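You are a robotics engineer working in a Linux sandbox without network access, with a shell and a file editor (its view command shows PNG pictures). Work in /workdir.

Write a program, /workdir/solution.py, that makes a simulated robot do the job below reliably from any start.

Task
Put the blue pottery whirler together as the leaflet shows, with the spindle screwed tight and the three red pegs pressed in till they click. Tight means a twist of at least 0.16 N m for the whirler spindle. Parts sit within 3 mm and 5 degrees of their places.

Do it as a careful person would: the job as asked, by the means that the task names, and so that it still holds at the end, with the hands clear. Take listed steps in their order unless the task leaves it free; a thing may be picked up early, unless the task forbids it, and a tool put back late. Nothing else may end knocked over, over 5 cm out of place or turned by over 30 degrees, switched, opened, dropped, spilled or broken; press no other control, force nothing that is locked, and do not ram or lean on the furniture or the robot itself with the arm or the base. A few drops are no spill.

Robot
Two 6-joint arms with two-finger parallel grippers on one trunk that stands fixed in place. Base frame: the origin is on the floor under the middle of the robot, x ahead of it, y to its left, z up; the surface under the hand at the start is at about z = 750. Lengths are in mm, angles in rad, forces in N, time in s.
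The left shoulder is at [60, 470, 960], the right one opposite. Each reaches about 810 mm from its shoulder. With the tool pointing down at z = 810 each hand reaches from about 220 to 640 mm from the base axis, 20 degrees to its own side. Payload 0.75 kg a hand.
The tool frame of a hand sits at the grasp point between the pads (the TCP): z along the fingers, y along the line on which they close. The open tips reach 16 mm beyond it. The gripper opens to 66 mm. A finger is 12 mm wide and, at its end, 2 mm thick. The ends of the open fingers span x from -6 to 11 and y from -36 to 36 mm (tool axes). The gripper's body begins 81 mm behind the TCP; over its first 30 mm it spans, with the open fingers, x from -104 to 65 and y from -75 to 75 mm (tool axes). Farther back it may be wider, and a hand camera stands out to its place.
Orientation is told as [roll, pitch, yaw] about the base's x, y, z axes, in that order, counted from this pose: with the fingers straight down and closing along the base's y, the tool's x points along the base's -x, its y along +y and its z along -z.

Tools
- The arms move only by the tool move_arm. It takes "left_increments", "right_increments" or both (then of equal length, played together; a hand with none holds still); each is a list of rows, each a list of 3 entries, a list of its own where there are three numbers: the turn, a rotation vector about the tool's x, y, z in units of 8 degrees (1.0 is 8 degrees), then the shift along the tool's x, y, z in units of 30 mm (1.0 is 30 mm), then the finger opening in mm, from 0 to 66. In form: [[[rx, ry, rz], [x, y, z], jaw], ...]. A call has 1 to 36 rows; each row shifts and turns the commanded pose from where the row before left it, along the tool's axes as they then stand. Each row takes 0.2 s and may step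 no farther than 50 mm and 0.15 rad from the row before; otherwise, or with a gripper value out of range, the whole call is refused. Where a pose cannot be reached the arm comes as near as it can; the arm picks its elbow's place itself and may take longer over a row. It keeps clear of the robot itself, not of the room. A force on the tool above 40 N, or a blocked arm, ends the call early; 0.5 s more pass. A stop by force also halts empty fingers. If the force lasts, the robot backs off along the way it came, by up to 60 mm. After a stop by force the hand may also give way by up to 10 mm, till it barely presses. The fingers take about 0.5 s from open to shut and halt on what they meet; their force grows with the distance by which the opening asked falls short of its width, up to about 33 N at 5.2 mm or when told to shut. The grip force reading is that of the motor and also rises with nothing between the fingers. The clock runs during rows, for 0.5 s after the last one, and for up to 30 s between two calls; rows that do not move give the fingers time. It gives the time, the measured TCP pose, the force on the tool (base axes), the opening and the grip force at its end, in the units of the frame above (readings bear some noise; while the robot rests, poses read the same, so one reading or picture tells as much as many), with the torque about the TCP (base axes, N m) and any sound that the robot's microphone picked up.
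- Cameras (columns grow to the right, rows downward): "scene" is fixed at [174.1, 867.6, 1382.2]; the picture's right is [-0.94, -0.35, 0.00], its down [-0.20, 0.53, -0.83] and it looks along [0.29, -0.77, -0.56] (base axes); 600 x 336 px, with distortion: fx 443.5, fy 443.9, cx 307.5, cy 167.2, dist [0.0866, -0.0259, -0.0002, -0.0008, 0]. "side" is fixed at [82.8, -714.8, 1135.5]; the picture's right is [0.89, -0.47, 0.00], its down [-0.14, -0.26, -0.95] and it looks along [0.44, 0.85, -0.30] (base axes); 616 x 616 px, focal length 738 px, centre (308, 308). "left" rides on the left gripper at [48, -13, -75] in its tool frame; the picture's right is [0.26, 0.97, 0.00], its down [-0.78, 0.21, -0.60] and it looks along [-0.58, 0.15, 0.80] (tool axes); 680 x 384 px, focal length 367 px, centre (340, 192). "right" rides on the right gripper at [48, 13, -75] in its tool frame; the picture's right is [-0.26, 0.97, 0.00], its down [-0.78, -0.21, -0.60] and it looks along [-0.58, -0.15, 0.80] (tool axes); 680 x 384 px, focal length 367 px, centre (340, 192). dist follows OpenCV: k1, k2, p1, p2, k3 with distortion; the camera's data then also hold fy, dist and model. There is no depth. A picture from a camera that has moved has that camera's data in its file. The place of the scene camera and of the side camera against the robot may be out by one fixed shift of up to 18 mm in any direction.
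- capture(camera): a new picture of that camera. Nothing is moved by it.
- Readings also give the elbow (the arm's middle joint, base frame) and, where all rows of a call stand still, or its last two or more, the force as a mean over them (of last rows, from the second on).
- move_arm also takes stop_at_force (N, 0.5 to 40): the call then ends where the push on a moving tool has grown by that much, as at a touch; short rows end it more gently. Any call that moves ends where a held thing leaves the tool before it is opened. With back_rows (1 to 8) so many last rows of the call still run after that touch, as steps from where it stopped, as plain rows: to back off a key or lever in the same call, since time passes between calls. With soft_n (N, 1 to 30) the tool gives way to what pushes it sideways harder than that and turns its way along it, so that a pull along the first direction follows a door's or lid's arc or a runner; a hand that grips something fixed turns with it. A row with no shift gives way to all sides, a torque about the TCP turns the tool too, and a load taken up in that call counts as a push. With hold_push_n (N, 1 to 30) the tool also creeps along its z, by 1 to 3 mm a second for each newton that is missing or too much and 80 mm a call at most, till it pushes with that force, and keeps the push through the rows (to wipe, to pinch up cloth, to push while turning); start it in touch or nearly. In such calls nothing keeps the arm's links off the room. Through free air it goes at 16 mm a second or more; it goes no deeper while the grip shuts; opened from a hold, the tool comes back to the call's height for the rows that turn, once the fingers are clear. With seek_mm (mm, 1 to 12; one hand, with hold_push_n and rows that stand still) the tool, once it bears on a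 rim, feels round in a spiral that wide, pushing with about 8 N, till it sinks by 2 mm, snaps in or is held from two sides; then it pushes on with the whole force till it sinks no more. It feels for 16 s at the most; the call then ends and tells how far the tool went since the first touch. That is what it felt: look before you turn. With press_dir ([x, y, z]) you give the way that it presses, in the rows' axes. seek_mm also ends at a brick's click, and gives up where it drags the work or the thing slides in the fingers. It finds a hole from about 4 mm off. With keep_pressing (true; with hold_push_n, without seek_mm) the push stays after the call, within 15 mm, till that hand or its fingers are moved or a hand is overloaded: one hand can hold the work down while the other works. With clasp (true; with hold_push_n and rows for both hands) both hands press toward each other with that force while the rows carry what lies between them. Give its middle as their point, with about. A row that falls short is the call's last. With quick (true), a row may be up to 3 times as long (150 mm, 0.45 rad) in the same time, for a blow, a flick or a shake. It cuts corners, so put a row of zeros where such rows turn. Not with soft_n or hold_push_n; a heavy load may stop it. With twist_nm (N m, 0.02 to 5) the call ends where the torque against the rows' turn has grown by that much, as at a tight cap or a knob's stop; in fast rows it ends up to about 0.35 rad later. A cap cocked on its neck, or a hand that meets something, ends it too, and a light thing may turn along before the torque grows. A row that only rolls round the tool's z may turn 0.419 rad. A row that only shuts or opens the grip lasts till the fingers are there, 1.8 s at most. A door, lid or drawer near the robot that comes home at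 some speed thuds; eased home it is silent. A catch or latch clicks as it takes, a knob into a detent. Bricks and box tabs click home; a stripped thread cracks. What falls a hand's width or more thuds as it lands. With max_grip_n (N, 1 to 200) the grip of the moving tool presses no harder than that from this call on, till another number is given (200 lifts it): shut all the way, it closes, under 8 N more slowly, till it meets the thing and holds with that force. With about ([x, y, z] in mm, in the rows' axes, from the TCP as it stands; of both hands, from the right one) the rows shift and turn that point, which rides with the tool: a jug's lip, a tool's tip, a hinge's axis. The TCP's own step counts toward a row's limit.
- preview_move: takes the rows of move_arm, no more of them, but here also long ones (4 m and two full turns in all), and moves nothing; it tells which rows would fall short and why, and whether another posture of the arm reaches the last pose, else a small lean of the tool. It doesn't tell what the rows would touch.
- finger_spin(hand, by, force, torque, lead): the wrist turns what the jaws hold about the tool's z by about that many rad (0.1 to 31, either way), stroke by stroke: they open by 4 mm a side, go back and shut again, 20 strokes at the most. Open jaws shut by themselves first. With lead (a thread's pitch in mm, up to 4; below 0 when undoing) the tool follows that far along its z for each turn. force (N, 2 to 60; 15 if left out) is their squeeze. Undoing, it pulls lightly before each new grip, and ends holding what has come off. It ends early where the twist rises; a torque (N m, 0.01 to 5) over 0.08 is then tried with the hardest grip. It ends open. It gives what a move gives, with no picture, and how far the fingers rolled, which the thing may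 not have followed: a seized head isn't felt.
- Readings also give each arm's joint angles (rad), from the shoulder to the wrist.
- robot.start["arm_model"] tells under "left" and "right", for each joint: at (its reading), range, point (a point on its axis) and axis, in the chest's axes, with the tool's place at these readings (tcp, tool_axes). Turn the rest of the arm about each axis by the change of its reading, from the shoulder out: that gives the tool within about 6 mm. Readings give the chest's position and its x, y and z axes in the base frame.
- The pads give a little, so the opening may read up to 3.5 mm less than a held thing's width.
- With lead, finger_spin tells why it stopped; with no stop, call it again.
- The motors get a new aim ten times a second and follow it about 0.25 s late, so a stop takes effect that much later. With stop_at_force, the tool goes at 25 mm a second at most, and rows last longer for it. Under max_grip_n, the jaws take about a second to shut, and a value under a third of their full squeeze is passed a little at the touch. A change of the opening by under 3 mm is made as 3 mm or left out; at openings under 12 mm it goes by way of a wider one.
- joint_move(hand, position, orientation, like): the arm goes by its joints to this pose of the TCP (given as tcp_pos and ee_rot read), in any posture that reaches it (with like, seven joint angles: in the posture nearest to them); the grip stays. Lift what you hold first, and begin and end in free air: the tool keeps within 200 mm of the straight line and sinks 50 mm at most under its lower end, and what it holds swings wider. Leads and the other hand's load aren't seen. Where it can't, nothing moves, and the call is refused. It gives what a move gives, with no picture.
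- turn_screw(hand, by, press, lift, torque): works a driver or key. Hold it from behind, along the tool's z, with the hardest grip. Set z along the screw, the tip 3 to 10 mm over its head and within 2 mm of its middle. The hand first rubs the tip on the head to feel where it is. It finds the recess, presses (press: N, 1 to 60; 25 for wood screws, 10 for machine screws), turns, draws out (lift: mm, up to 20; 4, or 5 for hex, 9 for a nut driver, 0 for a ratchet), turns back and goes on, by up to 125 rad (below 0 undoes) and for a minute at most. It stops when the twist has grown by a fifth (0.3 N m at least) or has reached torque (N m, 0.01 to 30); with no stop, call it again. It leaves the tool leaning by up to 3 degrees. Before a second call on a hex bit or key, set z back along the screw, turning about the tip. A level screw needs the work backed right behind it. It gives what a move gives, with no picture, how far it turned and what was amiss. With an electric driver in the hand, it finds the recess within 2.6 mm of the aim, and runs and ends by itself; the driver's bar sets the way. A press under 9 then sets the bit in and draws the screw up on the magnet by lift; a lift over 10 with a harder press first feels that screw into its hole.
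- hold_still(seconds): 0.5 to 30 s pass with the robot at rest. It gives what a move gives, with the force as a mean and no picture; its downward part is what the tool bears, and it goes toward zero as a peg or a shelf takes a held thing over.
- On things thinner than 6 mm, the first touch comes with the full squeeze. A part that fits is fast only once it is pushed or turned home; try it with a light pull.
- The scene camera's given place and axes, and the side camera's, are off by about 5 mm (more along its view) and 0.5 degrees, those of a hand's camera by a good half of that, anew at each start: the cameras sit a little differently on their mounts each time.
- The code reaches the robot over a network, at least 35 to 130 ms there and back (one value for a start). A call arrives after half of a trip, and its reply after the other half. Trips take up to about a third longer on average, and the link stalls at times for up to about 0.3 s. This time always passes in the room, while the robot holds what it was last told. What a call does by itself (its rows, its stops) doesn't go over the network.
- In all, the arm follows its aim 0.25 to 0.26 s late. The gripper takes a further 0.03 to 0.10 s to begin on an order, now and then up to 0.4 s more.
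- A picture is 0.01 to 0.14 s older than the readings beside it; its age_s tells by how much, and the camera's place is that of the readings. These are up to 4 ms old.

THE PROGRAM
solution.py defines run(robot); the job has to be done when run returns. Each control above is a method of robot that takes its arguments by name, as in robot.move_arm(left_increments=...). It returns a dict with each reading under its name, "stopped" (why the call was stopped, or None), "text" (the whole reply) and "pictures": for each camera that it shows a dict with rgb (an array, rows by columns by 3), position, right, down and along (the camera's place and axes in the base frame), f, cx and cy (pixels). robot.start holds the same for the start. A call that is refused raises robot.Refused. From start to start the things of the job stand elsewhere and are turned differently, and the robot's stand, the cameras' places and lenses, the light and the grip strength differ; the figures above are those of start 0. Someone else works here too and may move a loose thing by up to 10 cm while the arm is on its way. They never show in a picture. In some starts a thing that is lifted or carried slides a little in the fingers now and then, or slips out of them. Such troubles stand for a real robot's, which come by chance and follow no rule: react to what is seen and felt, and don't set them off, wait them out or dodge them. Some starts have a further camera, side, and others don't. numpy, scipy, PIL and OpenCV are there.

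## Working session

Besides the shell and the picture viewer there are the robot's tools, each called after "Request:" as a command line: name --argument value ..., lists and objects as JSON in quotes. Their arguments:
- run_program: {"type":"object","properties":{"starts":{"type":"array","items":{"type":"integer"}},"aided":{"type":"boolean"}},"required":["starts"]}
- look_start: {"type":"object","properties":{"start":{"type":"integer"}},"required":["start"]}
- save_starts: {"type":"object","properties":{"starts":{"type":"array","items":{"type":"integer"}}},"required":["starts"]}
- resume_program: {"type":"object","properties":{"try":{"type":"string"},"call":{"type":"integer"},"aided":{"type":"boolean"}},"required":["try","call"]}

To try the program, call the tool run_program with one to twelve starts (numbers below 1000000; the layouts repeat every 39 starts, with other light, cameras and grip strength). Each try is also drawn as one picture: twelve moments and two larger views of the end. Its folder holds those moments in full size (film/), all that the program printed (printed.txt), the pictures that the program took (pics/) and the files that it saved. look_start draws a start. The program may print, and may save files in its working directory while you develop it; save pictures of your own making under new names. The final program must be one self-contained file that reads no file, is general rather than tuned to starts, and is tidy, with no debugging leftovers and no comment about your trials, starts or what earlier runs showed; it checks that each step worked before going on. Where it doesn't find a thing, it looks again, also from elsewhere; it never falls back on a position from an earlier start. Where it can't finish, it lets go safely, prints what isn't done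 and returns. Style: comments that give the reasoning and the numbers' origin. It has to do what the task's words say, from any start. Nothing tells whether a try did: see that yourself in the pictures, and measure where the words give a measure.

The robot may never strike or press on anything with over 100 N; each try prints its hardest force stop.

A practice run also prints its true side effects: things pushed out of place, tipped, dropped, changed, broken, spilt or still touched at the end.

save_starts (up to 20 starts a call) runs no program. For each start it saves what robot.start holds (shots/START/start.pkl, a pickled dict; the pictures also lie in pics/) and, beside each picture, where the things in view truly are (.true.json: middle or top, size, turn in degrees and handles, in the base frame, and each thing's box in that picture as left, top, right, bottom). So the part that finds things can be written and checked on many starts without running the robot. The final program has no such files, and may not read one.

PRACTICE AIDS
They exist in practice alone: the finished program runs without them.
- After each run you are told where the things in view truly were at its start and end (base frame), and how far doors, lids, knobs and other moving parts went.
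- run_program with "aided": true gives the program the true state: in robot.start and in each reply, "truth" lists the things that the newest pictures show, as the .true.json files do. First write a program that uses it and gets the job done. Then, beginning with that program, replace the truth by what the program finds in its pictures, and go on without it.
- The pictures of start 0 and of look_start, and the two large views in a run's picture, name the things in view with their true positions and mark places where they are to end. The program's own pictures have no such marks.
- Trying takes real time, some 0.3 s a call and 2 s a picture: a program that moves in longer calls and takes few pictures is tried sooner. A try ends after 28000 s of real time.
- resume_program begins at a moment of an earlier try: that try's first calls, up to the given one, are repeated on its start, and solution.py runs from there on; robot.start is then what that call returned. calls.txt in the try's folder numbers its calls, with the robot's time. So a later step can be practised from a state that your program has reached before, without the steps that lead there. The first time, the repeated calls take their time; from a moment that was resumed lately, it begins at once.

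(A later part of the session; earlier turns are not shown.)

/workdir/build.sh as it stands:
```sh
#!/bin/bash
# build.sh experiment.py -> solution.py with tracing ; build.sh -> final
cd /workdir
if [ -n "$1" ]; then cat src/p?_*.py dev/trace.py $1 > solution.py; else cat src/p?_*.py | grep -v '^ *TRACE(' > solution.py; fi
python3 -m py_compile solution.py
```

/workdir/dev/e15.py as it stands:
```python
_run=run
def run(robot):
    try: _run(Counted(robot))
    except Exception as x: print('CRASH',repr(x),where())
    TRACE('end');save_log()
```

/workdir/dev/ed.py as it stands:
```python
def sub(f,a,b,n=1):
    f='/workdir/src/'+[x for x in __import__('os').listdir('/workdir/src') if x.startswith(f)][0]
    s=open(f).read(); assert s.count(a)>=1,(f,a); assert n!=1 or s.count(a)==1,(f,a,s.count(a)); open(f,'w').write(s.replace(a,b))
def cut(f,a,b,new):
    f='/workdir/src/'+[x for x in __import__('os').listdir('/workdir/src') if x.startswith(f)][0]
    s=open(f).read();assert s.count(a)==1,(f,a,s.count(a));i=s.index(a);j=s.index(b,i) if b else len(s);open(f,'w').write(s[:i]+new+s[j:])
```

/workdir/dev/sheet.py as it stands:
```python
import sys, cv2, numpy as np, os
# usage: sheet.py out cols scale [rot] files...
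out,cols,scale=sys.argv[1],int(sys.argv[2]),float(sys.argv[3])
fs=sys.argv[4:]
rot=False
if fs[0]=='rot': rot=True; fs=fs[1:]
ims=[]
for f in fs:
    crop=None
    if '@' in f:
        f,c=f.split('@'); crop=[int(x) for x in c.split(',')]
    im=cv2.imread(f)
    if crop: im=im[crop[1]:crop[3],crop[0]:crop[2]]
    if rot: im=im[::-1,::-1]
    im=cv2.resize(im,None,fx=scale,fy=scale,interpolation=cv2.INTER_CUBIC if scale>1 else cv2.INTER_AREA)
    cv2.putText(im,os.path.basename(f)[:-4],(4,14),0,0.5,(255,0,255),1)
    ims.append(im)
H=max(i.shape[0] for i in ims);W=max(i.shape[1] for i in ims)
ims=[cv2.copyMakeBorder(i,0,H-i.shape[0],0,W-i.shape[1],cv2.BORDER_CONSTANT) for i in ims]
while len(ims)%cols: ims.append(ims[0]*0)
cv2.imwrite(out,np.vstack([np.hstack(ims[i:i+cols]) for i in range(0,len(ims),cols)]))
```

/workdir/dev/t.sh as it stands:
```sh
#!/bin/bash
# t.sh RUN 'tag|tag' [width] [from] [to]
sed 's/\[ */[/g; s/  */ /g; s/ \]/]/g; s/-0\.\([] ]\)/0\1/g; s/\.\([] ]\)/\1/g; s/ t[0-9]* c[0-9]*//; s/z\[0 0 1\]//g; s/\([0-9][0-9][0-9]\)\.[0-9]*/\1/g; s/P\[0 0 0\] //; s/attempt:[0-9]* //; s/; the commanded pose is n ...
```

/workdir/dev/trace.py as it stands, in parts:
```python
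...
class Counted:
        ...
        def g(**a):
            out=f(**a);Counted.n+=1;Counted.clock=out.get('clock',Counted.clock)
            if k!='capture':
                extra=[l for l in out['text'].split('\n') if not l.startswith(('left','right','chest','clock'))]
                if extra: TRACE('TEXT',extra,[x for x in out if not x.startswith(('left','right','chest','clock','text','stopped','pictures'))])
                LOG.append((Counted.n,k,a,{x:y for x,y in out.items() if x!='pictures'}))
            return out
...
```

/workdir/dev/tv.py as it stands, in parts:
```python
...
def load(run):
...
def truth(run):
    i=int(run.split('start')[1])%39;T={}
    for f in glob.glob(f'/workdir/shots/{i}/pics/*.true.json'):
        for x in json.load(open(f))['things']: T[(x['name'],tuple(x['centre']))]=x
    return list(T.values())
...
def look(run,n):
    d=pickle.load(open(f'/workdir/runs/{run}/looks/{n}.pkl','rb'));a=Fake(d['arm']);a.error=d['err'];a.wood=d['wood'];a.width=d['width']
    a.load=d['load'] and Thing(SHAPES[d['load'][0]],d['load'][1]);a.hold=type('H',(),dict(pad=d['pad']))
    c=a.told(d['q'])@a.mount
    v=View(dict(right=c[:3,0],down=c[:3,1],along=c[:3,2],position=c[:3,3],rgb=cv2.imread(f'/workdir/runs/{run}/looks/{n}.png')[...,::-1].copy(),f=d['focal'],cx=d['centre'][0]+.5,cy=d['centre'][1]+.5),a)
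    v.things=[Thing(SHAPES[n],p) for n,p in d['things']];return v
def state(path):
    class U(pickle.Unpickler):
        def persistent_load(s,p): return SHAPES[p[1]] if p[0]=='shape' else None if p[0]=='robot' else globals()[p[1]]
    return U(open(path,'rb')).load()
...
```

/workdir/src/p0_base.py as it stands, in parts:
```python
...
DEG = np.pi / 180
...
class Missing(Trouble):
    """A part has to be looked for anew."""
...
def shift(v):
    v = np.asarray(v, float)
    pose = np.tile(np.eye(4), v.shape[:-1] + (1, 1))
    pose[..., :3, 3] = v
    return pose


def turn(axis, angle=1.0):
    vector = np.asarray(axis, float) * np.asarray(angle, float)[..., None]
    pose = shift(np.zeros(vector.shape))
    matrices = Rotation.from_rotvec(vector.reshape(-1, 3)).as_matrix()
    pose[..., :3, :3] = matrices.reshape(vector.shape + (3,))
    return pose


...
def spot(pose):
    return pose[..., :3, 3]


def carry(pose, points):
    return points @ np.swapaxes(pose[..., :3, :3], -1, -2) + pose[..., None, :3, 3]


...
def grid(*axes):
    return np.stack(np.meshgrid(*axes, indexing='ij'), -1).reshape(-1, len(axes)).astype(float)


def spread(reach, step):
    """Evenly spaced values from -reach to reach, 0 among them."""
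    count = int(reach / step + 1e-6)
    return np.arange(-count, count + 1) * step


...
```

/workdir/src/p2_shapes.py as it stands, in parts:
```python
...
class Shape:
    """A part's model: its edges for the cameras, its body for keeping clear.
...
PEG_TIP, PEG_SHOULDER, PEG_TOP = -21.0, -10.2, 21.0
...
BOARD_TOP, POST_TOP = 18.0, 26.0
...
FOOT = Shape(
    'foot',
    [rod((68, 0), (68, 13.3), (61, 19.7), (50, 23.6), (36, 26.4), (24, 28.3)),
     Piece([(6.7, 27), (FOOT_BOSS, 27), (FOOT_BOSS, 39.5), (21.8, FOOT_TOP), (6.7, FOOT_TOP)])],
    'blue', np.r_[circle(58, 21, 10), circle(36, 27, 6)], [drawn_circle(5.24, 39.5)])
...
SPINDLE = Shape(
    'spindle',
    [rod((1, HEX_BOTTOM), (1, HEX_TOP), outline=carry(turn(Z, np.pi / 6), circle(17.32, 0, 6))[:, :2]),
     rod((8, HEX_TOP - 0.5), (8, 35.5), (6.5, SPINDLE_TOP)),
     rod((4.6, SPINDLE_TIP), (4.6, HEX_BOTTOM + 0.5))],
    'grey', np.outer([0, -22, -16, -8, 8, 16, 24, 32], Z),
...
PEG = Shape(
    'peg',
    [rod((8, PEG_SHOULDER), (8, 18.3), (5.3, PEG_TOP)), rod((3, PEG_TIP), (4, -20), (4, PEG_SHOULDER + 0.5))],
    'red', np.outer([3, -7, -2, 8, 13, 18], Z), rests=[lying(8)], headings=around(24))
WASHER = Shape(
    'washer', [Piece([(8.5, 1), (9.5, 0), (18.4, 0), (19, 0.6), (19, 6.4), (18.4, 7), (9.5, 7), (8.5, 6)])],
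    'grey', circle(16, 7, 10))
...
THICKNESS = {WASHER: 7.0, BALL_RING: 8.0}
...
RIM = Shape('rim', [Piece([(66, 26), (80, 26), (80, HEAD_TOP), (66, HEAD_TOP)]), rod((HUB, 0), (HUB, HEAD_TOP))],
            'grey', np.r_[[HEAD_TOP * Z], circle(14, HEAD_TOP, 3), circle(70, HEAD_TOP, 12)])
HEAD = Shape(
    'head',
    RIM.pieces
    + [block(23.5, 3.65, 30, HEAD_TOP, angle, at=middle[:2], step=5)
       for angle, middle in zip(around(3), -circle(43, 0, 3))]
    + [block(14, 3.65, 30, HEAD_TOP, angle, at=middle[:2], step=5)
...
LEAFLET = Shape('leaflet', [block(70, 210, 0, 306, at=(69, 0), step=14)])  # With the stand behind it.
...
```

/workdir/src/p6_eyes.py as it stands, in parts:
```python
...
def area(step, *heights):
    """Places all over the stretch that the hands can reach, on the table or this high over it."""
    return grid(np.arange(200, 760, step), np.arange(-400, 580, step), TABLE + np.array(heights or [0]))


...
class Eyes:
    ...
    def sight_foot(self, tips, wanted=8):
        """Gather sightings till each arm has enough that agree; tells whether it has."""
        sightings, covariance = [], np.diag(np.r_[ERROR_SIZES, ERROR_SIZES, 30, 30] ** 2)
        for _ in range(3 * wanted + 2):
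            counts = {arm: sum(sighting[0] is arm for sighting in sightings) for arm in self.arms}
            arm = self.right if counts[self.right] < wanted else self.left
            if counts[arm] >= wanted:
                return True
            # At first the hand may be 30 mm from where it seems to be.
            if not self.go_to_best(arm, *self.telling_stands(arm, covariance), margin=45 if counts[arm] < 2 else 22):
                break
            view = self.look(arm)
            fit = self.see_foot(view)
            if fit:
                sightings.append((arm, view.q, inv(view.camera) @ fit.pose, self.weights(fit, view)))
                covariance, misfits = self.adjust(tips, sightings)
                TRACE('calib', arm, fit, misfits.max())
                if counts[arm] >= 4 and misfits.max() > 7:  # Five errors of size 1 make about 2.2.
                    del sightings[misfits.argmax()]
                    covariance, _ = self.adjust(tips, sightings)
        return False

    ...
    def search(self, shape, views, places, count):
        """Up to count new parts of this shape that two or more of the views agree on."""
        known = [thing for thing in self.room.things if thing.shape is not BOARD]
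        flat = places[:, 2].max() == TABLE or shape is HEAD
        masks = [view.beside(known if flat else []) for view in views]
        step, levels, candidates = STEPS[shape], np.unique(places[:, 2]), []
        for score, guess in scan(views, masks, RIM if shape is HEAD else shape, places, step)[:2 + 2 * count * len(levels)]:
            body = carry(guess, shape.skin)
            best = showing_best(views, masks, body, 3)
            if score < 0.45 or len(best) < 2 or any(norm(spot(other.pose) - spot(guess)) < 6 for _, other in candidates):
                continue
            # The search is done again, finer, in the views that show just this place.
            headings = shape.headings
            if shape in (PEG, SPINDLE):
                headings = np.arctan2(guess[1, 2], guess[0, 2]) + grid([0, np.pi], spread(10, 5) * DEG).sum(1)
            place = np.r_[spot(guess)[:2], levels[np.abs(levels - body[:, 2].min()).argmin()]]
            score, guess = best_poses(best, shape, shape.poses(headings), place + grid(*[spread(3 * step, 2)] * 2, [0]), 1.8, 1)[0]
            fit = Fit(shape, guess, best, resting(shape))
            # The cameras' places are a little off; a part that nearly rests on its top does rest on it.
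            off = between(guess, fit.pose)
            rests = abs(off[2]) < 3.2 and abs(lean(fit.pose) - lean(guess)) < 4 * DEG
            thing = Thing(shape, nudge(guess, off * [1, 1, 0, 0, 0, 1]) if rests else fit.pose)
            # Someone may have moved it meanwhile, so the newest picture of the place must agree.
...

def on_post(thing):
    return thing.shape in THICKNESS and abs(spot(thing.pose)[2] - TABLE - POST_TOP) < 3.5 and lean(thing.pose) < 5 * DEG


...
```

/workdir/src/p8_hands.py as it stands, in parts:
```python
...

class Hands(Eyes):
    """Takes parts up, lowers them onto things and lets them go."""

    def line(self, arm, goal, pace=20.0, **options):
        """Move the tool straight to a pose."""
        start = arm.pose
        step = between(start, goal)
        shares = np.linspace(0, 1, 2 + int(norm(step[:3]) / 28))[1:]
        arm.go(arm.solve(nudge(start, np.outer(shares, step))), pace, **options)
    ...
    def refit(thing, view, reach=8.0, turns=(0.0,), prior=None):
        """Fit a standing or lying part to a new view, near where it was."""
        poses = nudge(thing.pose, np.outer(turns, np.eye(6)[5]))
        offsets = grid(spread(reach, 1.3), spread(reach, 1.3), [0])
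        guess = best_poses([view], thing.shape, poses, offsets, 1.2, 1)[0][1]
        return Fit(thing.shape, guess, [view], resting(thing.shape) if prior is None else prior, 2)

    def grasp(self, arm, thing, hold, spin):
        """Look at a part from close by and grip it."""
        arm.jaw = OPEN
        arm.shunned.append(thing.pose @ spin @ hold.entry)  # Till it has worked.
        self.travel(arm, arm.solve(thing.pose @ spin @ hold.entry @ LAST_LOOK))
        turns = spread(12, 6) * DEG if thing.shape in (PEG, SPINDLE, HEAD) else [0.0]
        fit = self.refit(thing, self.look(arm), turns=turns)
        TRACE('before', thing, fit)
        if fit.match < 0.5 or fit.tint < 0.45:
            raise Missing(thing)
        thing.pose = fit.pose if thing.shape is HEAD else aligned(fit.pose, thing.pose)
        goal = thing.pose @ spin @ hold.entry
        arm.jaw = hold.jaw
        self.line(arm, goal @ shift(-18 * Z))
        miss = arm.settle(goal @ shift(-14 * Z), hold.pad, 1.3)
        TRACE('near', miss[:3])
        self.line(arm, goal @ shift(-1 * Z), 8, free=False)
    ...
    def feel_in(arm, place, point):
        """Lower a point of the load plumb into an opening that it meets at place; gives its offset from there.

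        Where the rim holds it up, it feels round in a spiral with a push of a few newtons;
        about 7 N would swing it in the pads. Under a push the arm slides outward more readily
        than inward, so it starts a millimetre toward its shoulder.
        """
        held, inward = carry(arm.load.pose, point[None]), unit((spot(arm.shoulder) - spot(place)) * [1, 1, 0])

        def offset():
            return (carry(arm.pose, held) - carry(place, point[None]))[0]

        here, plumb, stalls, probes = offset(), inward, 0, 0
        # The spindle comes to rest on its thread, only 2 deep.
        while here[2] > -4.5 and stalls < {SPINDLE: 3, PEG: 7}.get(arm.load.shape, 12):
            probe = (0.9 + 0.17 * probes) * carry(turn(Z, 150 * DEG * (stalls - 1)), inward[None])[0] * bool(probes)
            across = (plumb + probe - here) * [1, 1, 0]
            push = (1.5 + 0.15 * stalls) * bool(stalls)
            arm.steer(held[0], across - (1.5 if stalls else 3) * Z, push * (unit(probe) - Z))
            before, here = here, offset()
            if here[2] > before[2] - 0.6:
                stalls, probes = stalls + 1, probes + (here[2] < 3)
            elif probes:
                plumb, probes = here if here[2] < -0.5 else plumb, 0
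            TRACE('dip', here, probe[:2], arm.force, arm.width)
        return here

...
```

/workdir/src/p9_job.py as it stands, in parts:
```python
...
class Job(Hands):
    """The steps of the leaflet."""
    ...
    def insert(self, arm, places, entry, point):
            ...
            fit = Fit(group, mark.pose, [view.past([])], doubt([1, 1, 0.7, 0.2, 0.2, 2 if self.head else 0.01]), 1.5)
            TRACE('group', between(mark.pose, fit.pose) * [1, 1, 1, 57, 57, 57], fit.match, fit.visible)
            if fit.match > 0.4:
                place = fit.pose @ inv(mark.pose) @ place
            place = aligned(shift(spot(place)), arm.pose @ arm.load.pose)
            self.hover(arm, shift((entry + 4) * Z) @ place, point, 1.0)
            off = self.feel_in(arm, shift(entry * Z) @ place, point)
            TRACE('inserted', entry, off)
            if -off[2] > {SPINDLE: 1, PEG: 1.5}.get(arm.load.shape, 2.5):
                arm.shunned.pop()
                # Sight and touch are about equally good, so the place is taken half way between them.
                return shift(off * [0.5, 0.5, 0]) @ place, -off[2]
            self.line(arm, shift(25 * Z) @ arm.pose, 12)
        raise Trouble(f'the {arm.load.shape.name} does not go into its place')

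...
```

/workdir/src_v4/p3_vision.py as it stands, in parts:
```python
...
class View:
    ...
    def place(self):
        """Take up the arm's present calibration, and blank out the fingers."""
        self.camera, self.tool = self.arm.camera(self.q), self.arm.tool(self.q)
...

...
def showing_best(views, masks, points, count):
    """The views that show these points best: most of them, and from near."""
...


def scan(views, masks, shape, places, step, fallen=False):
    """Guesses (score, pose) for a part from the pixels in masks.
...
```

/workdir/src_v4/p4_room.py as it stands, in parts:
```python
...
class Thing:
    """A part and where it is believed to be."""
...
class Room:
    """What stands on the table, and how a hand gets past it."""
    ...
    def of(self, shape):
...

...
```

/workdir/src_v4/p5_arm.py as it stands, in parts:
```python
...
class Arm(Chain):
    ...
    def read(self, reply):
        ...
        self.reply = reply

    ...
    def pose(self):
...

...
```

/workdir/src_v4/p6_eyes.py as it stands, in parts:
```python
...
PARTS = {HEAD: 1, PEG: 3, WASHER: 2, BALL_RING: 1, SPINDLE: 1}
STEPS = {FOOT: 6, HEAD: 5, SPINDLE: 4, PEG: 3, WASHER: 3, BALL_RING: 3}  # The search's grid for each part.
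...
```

```bash
cd /workdir; dev/t.sh 032_start48 'load|group|dip|inserted|released|plan|search|fallen|trouble|before|in boss|gripped|whirler|TEXT|press' 170 385 470 | grep -v -E "^#40[4-9] press"; ls runs/032_start48/looks | grep png | sed 's/.png//' | sort -n | awk '$1>385 && $1<440' | tr '\n' ' '; cd runs/032_start48/looks; python3 /workdir/dev/sheet.py /tmp/a.png 2 1 $(ls *.png | sed 's/.png//' | sort -n | awk '$1>390 && $1<425 {print $1".png"}' | head -4)
```

```text
#391 gripped 14.60 [-0.49 -0.31 -0.8] [2.7 2 -0.6]
#394 whirler <head [399 51.14 829] > [head [399 51.37 829]  m0.73 v0.89 t0.87]
#394 load <peg [-0.74 0 16.13] z[0.82 0 -0.57]> P[-0.61 0.04 16.09]z[0.83 0 -0.55] [peg [520 3.42 901] z[0.01 -0.24 0.97] m0.65 v0.68 t0.91]
#398 load <peg [-0.61 0.04 16.09] z[0.83 0 -0.55]> P[-1.02 -0.07 16.81]z[0.84 0 -0.54] [peg [456 58.6 897] z[-0.01 0.03 1] m0.66 v0.68 t0.97]
#398 group [-0.1 -0.14 -0.35 0.17 -0.01 -0.03] 0.74 0.40
#401 dip [-1.07 -1.75 -0.87] [0 0] [-5.3 -5 1.6] 14.50
#402 dip [0.1 -1.06 -5.25] [0 0] [0.2 0.9 1.8] 14.50
#402 inserted 10.80 [0.1 -1.06 -5.25]
#403 press 6 [-1.33 -0.78 1.87 -1 0.03 0.03] [2.8 2.2 4.4] 14.50 False
#410 press 27 [-0.07 -1.71 -7.08 -0.76 -0.06 -0.14] [1.8 1.6 26.6] 15.00 False
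#412 load <peg [-1.02 -0.07 16.81] z[0.84 0 -0.54]> P[5.2 0.05 13]z[0.83 0.02 -0.56] [peg [457 59.34 881] z[0.02 -0.03 1] m0.67 v0.71 t0.98]
#413 released [1 0.39 -0.09]
#417 whirler <head [399 51.37 829] > [head [399 50.66 829]  m0.78 v0.94 t0.85]
#417 in boss [-0.13 0.19 7.1] [peg [454 61.25 886] z[0.02 -0.03 1] m0.42 v0.90 t0.04]
#417 trouble the peg is not where it was press_in:2146
#422 whirler <head [399 50.66 829] > [head [399 51.83 829] z[-0.01 0 1] m0.79 v0.94 t0.92]
#422 in boss [-0.1 -0.1 8.91] [peg [454 62.96 888]  m0.56 v0.61 t0.10]
#440 search 0.84 [peg [572 206 758] z[-0.6 0.8 -0.01] m0.90 v1.00 t0.99] 3 True True [peg [572 206 758] z[-0.62 0.79 0] m0.88 v1.00 t0.96]
#440 plan <peg [572 206 758] z[-0.6 0.8 0]> 2.03 left H(w16 jaw30 h5 tilt-60 c0.0) None
#442 before <peg [572 206 758] z[-0.6 0.8 0]> [peg [573 205 757] z[-0.61 0.79 -0.01] m0.96 v1.00 t0.96]
#448 gripped 14.50 [-0.4 -0.86 -0.42] [-5.8 4.2 2.1]
#452 whirler <head [399 51.83 829] > [head [398 51.68 828]  m0.79 v0.86 t0.91]
#452 load <peg [-1.89 0 15.88] z[0.87 0 -0.5]> P[-2.87 0 15.81]z[0.87 0.01 -0.5] [peg [528 167 916] z[0.28 -0.04 0.96] m0.72 v0.66 t0.98]
#455 load <peg [-2.87 0 15.81] z[0.87 0.01 -0.5]> P[-2.47 -0.18 15.03]z[0.85 0.01 -0.53] [peg [361 95.09 899] z[0.03 0.02 1] m0.65 v0.66 t0.98]
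#455 group [0.17 -0.28 0.97 -0.13 -0.08 -0.1] 0.81 0.30
#458 dip [-0.4 1.33 0.18] [0 0] [-7.1 4.7 1.3] 14.50
#459 dip [0.03 0.08 -1.86] [0 0] [-3.9 3.9 2.7] 14.50
#460 dip [-0.23 0.56 -3.8] [0 0] [-4.6 2.9 4.4] 14.50
#461 dip [-0.19 0.57 -4.28] [0 0] [-6.7 5.3 4.3] 14.50
#462 dip [-0.48 0.54 -5.11] [-0.67 0.84] [-5.2 2.1 4.4] 14.50
#462 inserted 10.80 [-0.48 0.54 -5.11]
#463 press 6 [0.25 0.41 3.1 0.23 -0.22 -0.05] [7.8 -5.2 3.9] 14.50 False
#464 press 9 [-0.06 0.59 1.2 -0.15 0.31 -0.36] [-4.8 3.1 12.4] 14.50 False
#465 TEXT ['heard: snap'] ['heard']
#465 press 12 [-0.4 0.19 -1.8 0.46 -0.62 -0.35] [5.8 -4.7 6.1] 14.50 True
#467 released [-0.09 0.08 -0.51]
394 398 412 417 422 425 428 430 432 434 436 438 
```

View /tmp/a.png

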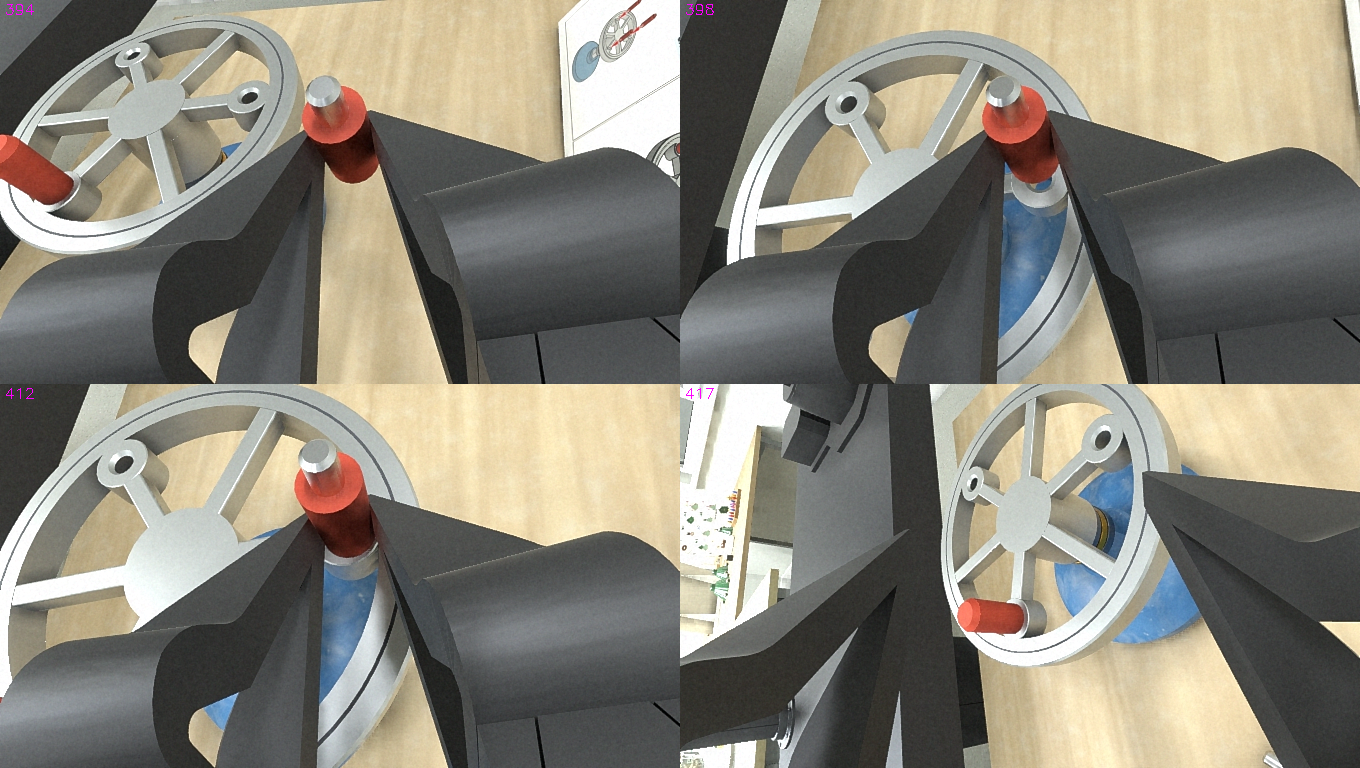

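```bash
cd /workdir; dev/t.sh 032_start48 'search|plan|before|released' 200 0 392 | grep -E "peg"; ls runs/032_start48/looks | grep png | sed 's/.png//' | sort -n | awk '$1>30 && $1<392' | tr '\n' ' '
```

```text
#50 search 0.83 [peg [458 -103 757] z[0.75 -0.66 0.01] m0.88 v1.00 t0.85] 3 True True [peg [458 -103 757] z[0.76 -0.65 0.03] m0.88 v1.00 t0.81]
#50 search 0.72 [peg [603 -220 756] z[-0.95 0.31 0.02] m0.65 v1.00 t0.86] 3 True True [peg [600 -219 756] z[-0.96 0.26 0.08] m0.78 v1.00 t0.81]
#50 search 0.67 [peg [468 -275 757] z[0.14 0.99 -0.02] m0.78 v1.00 t0.66] 3 True True [peg [468 -276 757] z[0.14 0.99 -0.01] m0.87 v1.00 t0.96]
#310 plan <peg [458 -103 758] z[0.75 -0.66 0]> 5.17 right H(w16 jaw44 h5 tilt60 c1.8) None
#310 plan <peg [603 -220 758] z[-0.95 0.31 0]> 1.94 right H(w16 jaw30 h5 tilt-55 c0.0) None
#310 plan <peg [468 -275 758] z[0.14 0.99 0]> 3.06 right H(w16 jaw30 h5 tilt-66 c0.0) None
#337 plan <peg [468 -275 758] z[0.14 0.99 0]> 3.06 right H(w16 jaw30 h5 tilt66 c0.0) None
#340 before <peg [468 -275 758] z[0.14 0.99 0]> [peg [468 -276 755] z[0.12 0.99 0.08] m0.91 v1.00 t0.96]
#380 plan <peg [603 -220 758] z[-0.95 0.31 0]> 1.95 right H(w16 jaw30 h5 tilt-55 c0.0) None
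#382 before <peg [603 -220 758] z[-0.95 0.31 0]> [peg [597 -219 757] z[-0.96 0.29 0.03] m0.75 v1.00 t0.81]
32 34 36 38 40 42 44 47 50 52 65 68 79 91 100 104 116 125 133 148 163 178 192 219 222 232 235 246 248 259 262 277 279 290 294 310 313 322 327 337 340 351 354 380 382 
```

```bash
cd /workdir; cat > /tmp/e.py <<'EOF'
exec(open('/workdir/dev/ed.py').read())
sub('p2',"""WASHER = Shape(
""","""END_FOR_END = shift((PEG_SHOULDER + PEG_TOP) * Z) @ turn(X, np.pi)  # Leaves a peg's red body where it is.
WASHER = Shape(
""")
sub('p6',"""        for score, guess in scan(views, masks, RIM if shape is HEAD else shape, places, step)[:2 + 2 * count * len(levels)]:
""","""        guesses = scan(views, masks, RIM if shape is HEAD else shape, places, step)[:2 + 2 * count * len(levels)]
        if shape is PEG:  # Its small pin alone tells which way round it lies.
            guesses += [(score, guess @ END_FOR_END) for score, guess in guesses]
        for score, guess in guesses:
""")
sub('p6',"""any(norm(spot(other.pose) - spot(guess)) < 6 for _, other in candidates):
""","""any(alike(other.pose, guess) for _, other in candidates):
""")
sub('p6',"""np.arctan2(guess[1, 2], guess[0, 2]) + grid([0, np.pi], spread(10, 5) * DEG).sum(1)""","""np.arctan2(guess[1, 2], guess[0, 2]) + spread(10, 5) * DEG""")
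sub('p6',"""def on_post(thing):""","""def alike(a, b):
    return norm(spot(a) - spot(b)) < 6 and a[:3, 2] @ b[:3, 2] > 0.9


def on_post(thing):""")
sub('p8',"""        fit = self.refit(thing, self.look(arm), turns=turns)
        TRACE('before', thing, fit)
""","""        view = self.look(arm)
        fit = self.refit(thing, view, turns=turns)
        TRACE('before', thing, fit)
        if thing.shape is PEG and self.refit(Thing(PEG, fit.pose @ END_FOR_END), view, 2).match > fit.match:
            raise Missing(thing, 'seems to lie the other way round')
""")
EOF
python3 /tmp/e.py; cat > /tmp/v.py <<'EOF'
exec(open('/workdir/dev/tv.py').read())
import os,re
def TRACE(tag,*a): print('  ',tag,*[f'{spot(x.pose)} {x.pose[:3,2]} m{x.match:.2f} v{x.visible:.2f} t{x.tint:.2f}' if isinstance(x,Fit) else np.round(x*1.,2) for x in a])
run='032_start48';ns=sorted(int(f[:-4]) for f in os.listdir(f'/workdir/runs/{run}/looks') if f.endswith('pkl'))
V=[look(run,n) for n in ns if n<=50];last=V[-1]
for v in V:
    o=[w for w in V if w.arm.name==v.arm.name][-1].arm;v.arm.error=o.error;v.arm.wood=o.wood;v.place()
e=Job.__new__(Job);e.room=Room(last.things);t=time.time()
print([spot(t.pose) for t in e.search(PEG,V,area(3),3)],time.time()-t)
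# close looks: fit against the reversed fit
for run in sorted(glob.glob('/workdir/runs/032_*')+glob.glob('/workdir/runs/02[12]_*')):
    run=os.path.basename(run);out=[]
    for l in open(f'/workdir/runs/{run}/trace.txt'):
        m=re.match(r'#(\d+) .* before <peg \[(.*?)\]',l)
        if m and os.path.exists(f'/workdir/runs/{run}/looks/{m[1]}.pkl'):
            v=look(run,m[1]);p=np.array(m[2].split(),float);th=min(v.things,key=lambda t:norm(spot(t.pose)-p))
            f=e.refit(th,v,turns=spread(12,6)*DEG);g=e.refit(Thing(PEG,f.pose@END_FOR_END),v,2);out.append(f'{f.match:.2f}/{g.match:.2f}')
    print(run,*out)
EOF
python3 /tmp/v.py
```

```text
   search 0.83 [ 458.25 -103.35  757.87] [ 0.75 -0.66  0.01] m0.88 v1.00 t0.85 3.0 1.0 [ 458.57 -103.36  757.62] [ 0.76 -0.65  0.03] m0.88 v1.00 t0.81
   search 0.72 [ 603.03 -220.64  756.68] [-0.95  0.31  0.02] m0.65 v1.00 t0.86 3.0 1.0 [ 600.13 -219.35  756.56] [-0.96  0.26  0.08] m0.78 v1.00 t0.81
   search 0.7 [ 595.5  -218.75  756.47] [ 0.96 -0.28  0.  ] m0.78 v1.00 t0.88 3.0 1.0 [ 595.41 -217.99  756.41] [ 0.96 -0.23 -0.16] m0.77 v1.00 t0.96
   search 0.7 [ 595.5  -218.75  756.47] [ 0.96 -0.28  0.  ] m0.78 v1.00 t0.88 3.0 1.0 [ 595.41 -217.99  756.41] [ 0.96 -0.23 -0.16] m0.77 v1.00 t0.96
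   search 0.72 [ 464.17 -108.84  757.76] [-0.75  0.66  0.  ] m0.75 v1.00 t0.77 3.0 1.0 [ 464.73 -108.81  757.69] [-0.75  0.66 -0.01] m0.61 v1.00 t0.81
   search 0.7 [ 595.51 -218.76  756.47] [ 0.96 -0.28  0.  ] m0.78 v1.00 t0.88 3.0 1.0 [ 595.42 -217.99  756.41] [ 0.96 -0.23 -0.16] m0.77 v1.00 t0.96
   search 0.7 [ 595.5  -218.76  756.47] [ 0.96 -0.28  0.  ] m0.78 v1.00 t0.88 3.0 1.0 [ 595.41 -217.99  756.41] [ 0.96 -0.23 -0.16] m0.77 v1.00 t0.96
   search 0.73 [ 597.69 -216.3   758.73] [-0.94  0.33  0.05] m0.64 v1.00 t0.77 3.0 1.0 [ 597.26 -219.1   758.67] [-0.96  0.25  0.1 ] m0.78 v1.00 t0.81
[array([ 458.25, -103.35,  758.  ]), array([ 595.5 , -218.76,  758.  ])] 2.7127809524536133
021_start13 0.89/0.44 0.88/0.52 0.83/0.70 0.86/0.61 0.87/0.68
021_start24 0.89/0.54 0.94/0.67 0.87/0.55 0.31/0.24 0.96/0.49 0.84/0.79
021_start7 0.84/0.70 0.86/0.66 0.91/0.72 0.94/0.69 0.84/0.73
022_start40 0.93/0.56 0.03/0.00
022_start47 0.84/0.51 0.84/0.77 0.84/0.68 0.84/0.70
022_start48 0.79/0.56 0.88/0.61 0.45/0.44 0.95/0.68 0.57/0.43 0.58/0.46 0.66/0.37 0.56/0.45 0.58/0.44 0.55/0.48
022_start71 0.80/0.49 0.77/0.45 0.95/0.55 0.84/0.74 0.93/0.65
032_start0
032_start2 0.95/0.75 0.70/0.55 0.72/0.48 0.95/0.48 0.84/0.73 0.84/0.79 0.94/0.72
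032_start3
032_start40 0.94/0.55 0.84/0.53 0.84/0.65 0.83/0.79 0.94/0.69
032_start47 0.83/0.47 0.88/0.72 0.84/0.68 0.94/0.74 0.85/0.75
032_start48 0.91/0.55 0.75/0.94 0.96/0.68 0.84/0.54
```

```bash
cd /workdir; cat > /tmp/e.py <<'EOF'
exec(open('/workdir/dev/ed.py').read())
cut('p6',"""        guesses = scan(views, masks, RIM if shape is HEAD else shape, places, step)[:2""","""            # The search is done again, finer""","""        guesses = []
        for score, guess in scan(views, masks, RIM if shape is HEAD else shape, places, step):
            if score > 0.45 and all(norm((spot(guess) - spot(other)) / [14, 14, 6]) > 1 for other in guesses):
                guesses.append(guess)
        guesses = guesses[:2 + (count + 1) * len(levels)]
        # Which way round a pin lies shows only in the finer search.
        if shape in (PEG, SPINDLE):
            guesses += [guess @ (END_FOR_END if shape is PEG else turn(X, np.pi)) for guess in guesses]
        for guess in guesses:
            body = carry(guess, shape.skin)
            best = showing_best(views, masks, body, 3)
            if len(best) < 2:
                continue
""")
sub('p6',"""def alike(a, b):
    return norm(spot(a) - spot(b)) < 6 and a[:3, 2] @ b[:3, 2] > 0.9


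""","")
EOF
python3 /tmp/e.py; cat > dev/surv.py <<'EOF'
# replay the survey's search on the pictures of a run: surv.py RUN...
exec(open('/workdir/dev/tv.py').read())
import os,re
for run in sys.argv[1:]:
    T=open(f'/workdir/runs/{run}/trace.txt').read();m=re.search(r'#(\d+) .* things (.*)',T)
    if not m: continue
    ns=sorted(int(f[:-4]) for f in os.listdir(f'/workdir/runs/{run}/looks') if f.endswith('pkl'))
    V=[look(run,n) for n in ns if n<=int(m[1])]
    st=state(f'/workdir/runs/{run}/state_{m[1]}.pkl')
    for v in V:
        o=getattr(st,v.arm.name);v.arm.error=o.error;v.arm.wood=o.wood;v.place()
    e=Job.__new__(Job);e.room=Room(st.room.of(FOOT)+st.room.of(LEAFLET));t=time.time();out=[];TT=truth(run);ft=[x for x in TT if 'foot' in x['name']][0]['centre']
    for shape,count in PARTS.items():
        f=e.search(shape,V,area(STEPS[shape],*([POST_TOP] if shape in THICKNESS else [0])),count);e.room.things+=f
        for th in f:
            k=min(st.room.of(shape),key=lambda o:norm(o.middle-th.middle));out.append(f"{shape.name[:2]}{norm(k.middle-th.middle):.0f}"+'!'*int(k.pose[:3,2]@th.pose[:3,2]<.9))
        out+=['MISS']*(count-len(f))
    print(run,len(V),f'{time.time()-t:.0f}s',*out,flush=True)
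EOF
export OMP_NUM_THREADS=1; (python3 dev/surv.py 021_start7 021_start13 021_start24 022_start40 022_start47 022_start48 > /tmp/d1 2>&1 &); python3 dev/surv.py 022_start71 032_start2 032_start3 032_start40 032_start47 032_start48; sleep 5; cat /tmp/d1
```

```text
022_start71 22 30s he0 pe0 pe3 pe4 wa0 wa0 ba1 sp1
032_start2 19 30s he0 pe0 pe0 MISS wa0 wa1 ba2 sp0
032_start3 20 23s he0 pe0 pe0 pe0 wa1 wa0 ba0 sp0
032_start40 25 29s he1 pe0 pe0 MISS wa0 wa3 ba3 sp0
032_start47 19 25s he0 pe0 pe0 pe5! wa2 wa0 ba0 sp0
032_start48 21 29s he0 pe0 pe8! MISS wa0 wa0 ba0 sp0
021_start7 19 28s he0 pe0 pe0 pe0 wa0 wa2 ba4 sp0
021_start13 19 30s he5 pe0 pe0 pe1 wa4 wa0 ba5 sp0
021_start24 22 26s he0 pe0 pe0 MISS wa0 wa1 ba1 sp1
022_start40 19 29s he0 pe0 pe0 pe0 wa3 wa3 ba1 sp3
022_start47 19 26s he0 pe0 pe0 pe2 wa0 wa0 ba0 sp0
```

```bash
cd /workdir; cat > /tmp/v.py <<'EOF'
s=open('/workdir/dev/surv.py').read().replace("for shape,count in PARTS.items():","for shape,count in [(PEG,3)]:").replace("import os,re","""import os,re
def TRACE(tag,*a): print('  ',tag,*[f'{spot(x.pose).round()} {x.pose[:2,2]} m{x.match:.2f} v{x.visible:.2f} t{x.tint:.2f}' if isinstance(x,Fit) else np.round(x*1.,2) for x in a])
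_scan=scan
def scan(*a,**k):
    g=_scan(*a,**k);print([(round(float(s),2),*spot(p)[:2].round().astype(int).tolist()) for s,p in g[:20]]);return g
""")
exec(s);
EOF
python3 /tmp/v.py 032_start2 032_start47 032_start48 | cut -c1-420; dev/t.sh 032_start2 things 600;  dev/t.sh 032_start47 things 600
```

```text
[(0.83, 560, 11), (0.77, 308, 41), (0.75, 557, 11), (0.69, 563, 14), (0.61, 317, 44), (0.51, 557, 14), (0.5, 500, -190), (0.49, 500, -190), (0.45, 488, -199), (0.45, 488, -187), (0.33, 488, -211), (0.32, 491, -214), (0.32, 557, -1), (0.3, 557, -1), (0.3, 491, -214), (0.3, 560, -1), (0.3, 560, -1), (0.29, 488, -211)]
   search 0.84 [560.  11. 758.] [0.87 0.5 ] m0.73 v1.00 t0.93 3.0 1.0 [560.  11. 758.] [0.87 0.5 ] m0.83 v1.00 t0.81
   search 0.81 [309.  41. 757.] [0.96 0.27] m0.72 v1.00 t0.99 3.0 1.0 [308.  44. 757.] [0.96 0.28] m0.86 v1.00 t0.96
   search 0.45 [ 501. -194.  759.] [-0.86 -0.49] m0.60 v1.00 t0.52 3.0 0.0 [ 503. -195.  759.] [-0.83 -0.54] m0.24 v0.50 t0.17
   search 0.5 [ 492. -190.  758.] [0.77 0.63] m0.70 v1.00 t0.45 3.0 1.0 [ 491. -191.  758.] [0.91 0.4 ] m0.75 v1.00 t0.50
   search 0.66 [568.  15. 757.] [-0.88 -0.46] m0.55 v1.00 t0.93 3.0 0.0 [569.  13. 757.] [-0.92 -0.39] m0.59 v1.00 t0.84
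   search 0.63 [318.  46. 757.] [-0.98 -0.19] m0.39 v0.99 t0.99 3.0 0.0 [318.  46. 757.] [-0.98 -0.16] m0.60 v1.00 t0.96
   search 0.49 [ 493. -192.  758.] [0.81 0.59] m0.63 v1.00 t0.45 3.0 1.0 [ 491. -190.  758.] [0.91 0.4 ] m0.75 v1.00 t0.50
   search 0.48 [ 501. -199.  758.] [-0.42 -0.9 ] m0.55 v1.00 t0.55 3.0 0.0 [ 501. -194.  758.] [-0.51 -0.85] m0.35 v0.59 t0.83
032_start2 19 3s pe0 pe0 MISS
[(0.84, 458, 263), (0.81, 611, -7), (0.77, 335, -172), (0.75, 455, 257), (0.73, 332, -181), (0.72, 608, -10), (0.53, 614, 2), (0.39, 614, 2), (0.29, 467, 281), (0.27, 464, 281), (0.24, 308, -211), (0.16, 302, -211)]
   search 0.9 [458. 262. 758.] [-0.59 -0.81] m0.91 v1.00 t0.99 3.0 1.0 [458. 263. 758.] [-0.53 -0.85] m0.86 v1.00 t0.96
   search 0.85 [611.  -6. 757.] [-0.57 -0.82] m0.86 v0.93 t0.93 3.0 1.0 [611.  -8. 756.] [-0.57 -0.82] m0.84 v1.00 t0.81
   search 0.72 [ 335. -172.  758.] [-0.78 -0.63] m0.58 v0.91 t0.98 2.0 1.0 [ 334. -174.  758.] [-0.8 -0.6] m0.54 v1.00 t0.96
   search 0.8 [454. 257. 758.] [0.55 0.83] m0.68 v1.00 t0.99 3.0 0.0 [453. 257. 758.] [0.57 0.82] m0.68 v1.00 t0.96
   search 0.67 [607. -12. 758.] [0.58 0.82] m0.51 v1.00 t0.88 3.0 1.0 [605. -12. 757.] [0.59 0.8 ] m0.73 v1.00 t0.96
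   search 0.67 [ 327. -181.  757.] [0.86 0.51] m0.90 v0.78 t0.74 2.0 0.0 [ 327. -181.  757.] [0.87 0.5 ] m0.87 v1.00 t0.65
032_start47 19 2s pe0 pe0 pe5!
[(0.85, 458, -106), (0.81, 599, -217), (0.79, 590, -214), (0.7, 584, -208), (0.69, 464, -109), (0.61, 593, -208)]
   search 0.83 [ 458. -103.  758.] [ 0.75 -0.66] m0.88 v1.00 t0.85 3.0 1.0 [ 459. -103.  758.] [ 0.76 -0.65] m0.88 v1.00 t0.81
   search 0.72 [ 603. -221.  757.] [-0.95  0.31] m0.65 v1.00 t0.86 3.0 1.0 [ 600. -219.  757.] [-0.96  0.26] m0.78 v1.00 t0.81
   search 0.7 [ 595. -219.  756.] [ 0.96 -0.28] m0.78 v1.00 t0.88 3.0 1.0 [ 595. -218.  756.] [ 0.96 -0.23] m0.77 v1.00 t0.96
   search 0.73 [ 464. -109.  758.] [-0.75  0.66] m0.75 v1.00 t0.77 3.0 1.0 [ 465. -109.  758.] [-0.75  0.66] m0.62 v1.00 t0.81
   search 0.7 [ 595. -219.  756.] [ 0.96 -0.28] m0.78 v1.00 t0.88 3.0 1.0 [ 595. -218.  756.] [ 0.96 -0.23] m0.77 v1.00 t0.96
   search 0.73 [ 598. -216.  759.] [-0.94  0.33] m0.64 v1.00 t0.77 3.0 1.0 [ 597. -219.  759.] [-0.96  0.25] m0.78 v1.00 t0.81
032_start48 21 3s pe0 pe8! MISS
#43 things <foot [452 112 750] > <leaflet [630 112 755] z[0.51 0.04 0.86]> <head [442 313 750] > <peg [559 11.05 758] z[0.87 0.5 0]> <peg [308 41.33 758] z[0.96 0.27 0]> <peg [492 -188 758] z[0.77 0.63 0]> <washer [353 -118 776] > <washer [501 -117 776] > <ball ring [428 -117 776] > <spindle [317 119 763] z[0.98 0.11 -0.14]> <board [443 -87.67 749] z[-0.01 0 1]>
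#43 things <foot [506 67.65 750] > <leaflet [725 146 755] z[0.5 0 0.87]> <head [595 271 750] > <peg [458 261 758] z[-0.59 -0.81 0]> <peg [611 -5.86 758] z[-0.57 -0.82 0]> <peg [331 -178 758] z[-0.93 -0.37 0]> <washer [556 -161 776] > <washer [408 -162 776] > <ball ring [483 -162 776] > <spindle [378 7.96 763] z[0.95 -0.27 -0.14]> <board [497 -132 749] >
```

```bash
cd /workdir; cat > /tmp/e.py <<'EOF'
exec(open('/workdir/dev/ed.py').read())
sub('p8',"while here[2] > -4.5 and stalls < {SPINDLE: 3, PEG: 7}.get(arm.load.shape, 12):","while here[2] > -4.5 and norm(here[:2]) < ASTRAY and stalls < {SPINDLE: 3, PEG: 7}.get(arm.load.shape, 12):")
sub('p8',"class Hands(Eyes):","ASTRAY = 5.5  # A load that is this far beside where it was aimed has slid off, not in.\n\n\nclass Hands(Eyes):")
sub('p9',"if -off[2] > {SPINDLE: 1, PEG: 1.5}.get(arm.load.shape, 2.5):","if -off[2] > {SPINDLE: 1, PEG: 1.5}.get(arm.load.shape, 2.5) and norm(off[:2]) < ASTRAY:")
EOF
python3 /tmp/e.py; ./build.sh dev/e15.py; cat > dev/sum.py <<'EOF'
# sum.py RUNPREFIX : troubles and step times per try
import glob,re,sys
for d in sorted(glob.glob(f'/workdir/runs/{sys.argv[1]}*')):
    T=open(d+'/trace.txt').read().split('\n');print(d.split('/')[-1],'steps',*[l.split()[0] for l in T if re.match(r'#\d+ t\d+ c\d+ (step|end)',l)])
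    for l in T:
        if re.match(r'#\d+ t\d+ c\d+ trouble',l): print('   ',re.sub(r' t\d+ c\d+ trouble|attempt:\d+ |; the commanded pose is now the measured one|:\d+','',l)[:150])
EOF
```

```text
(no output)
```

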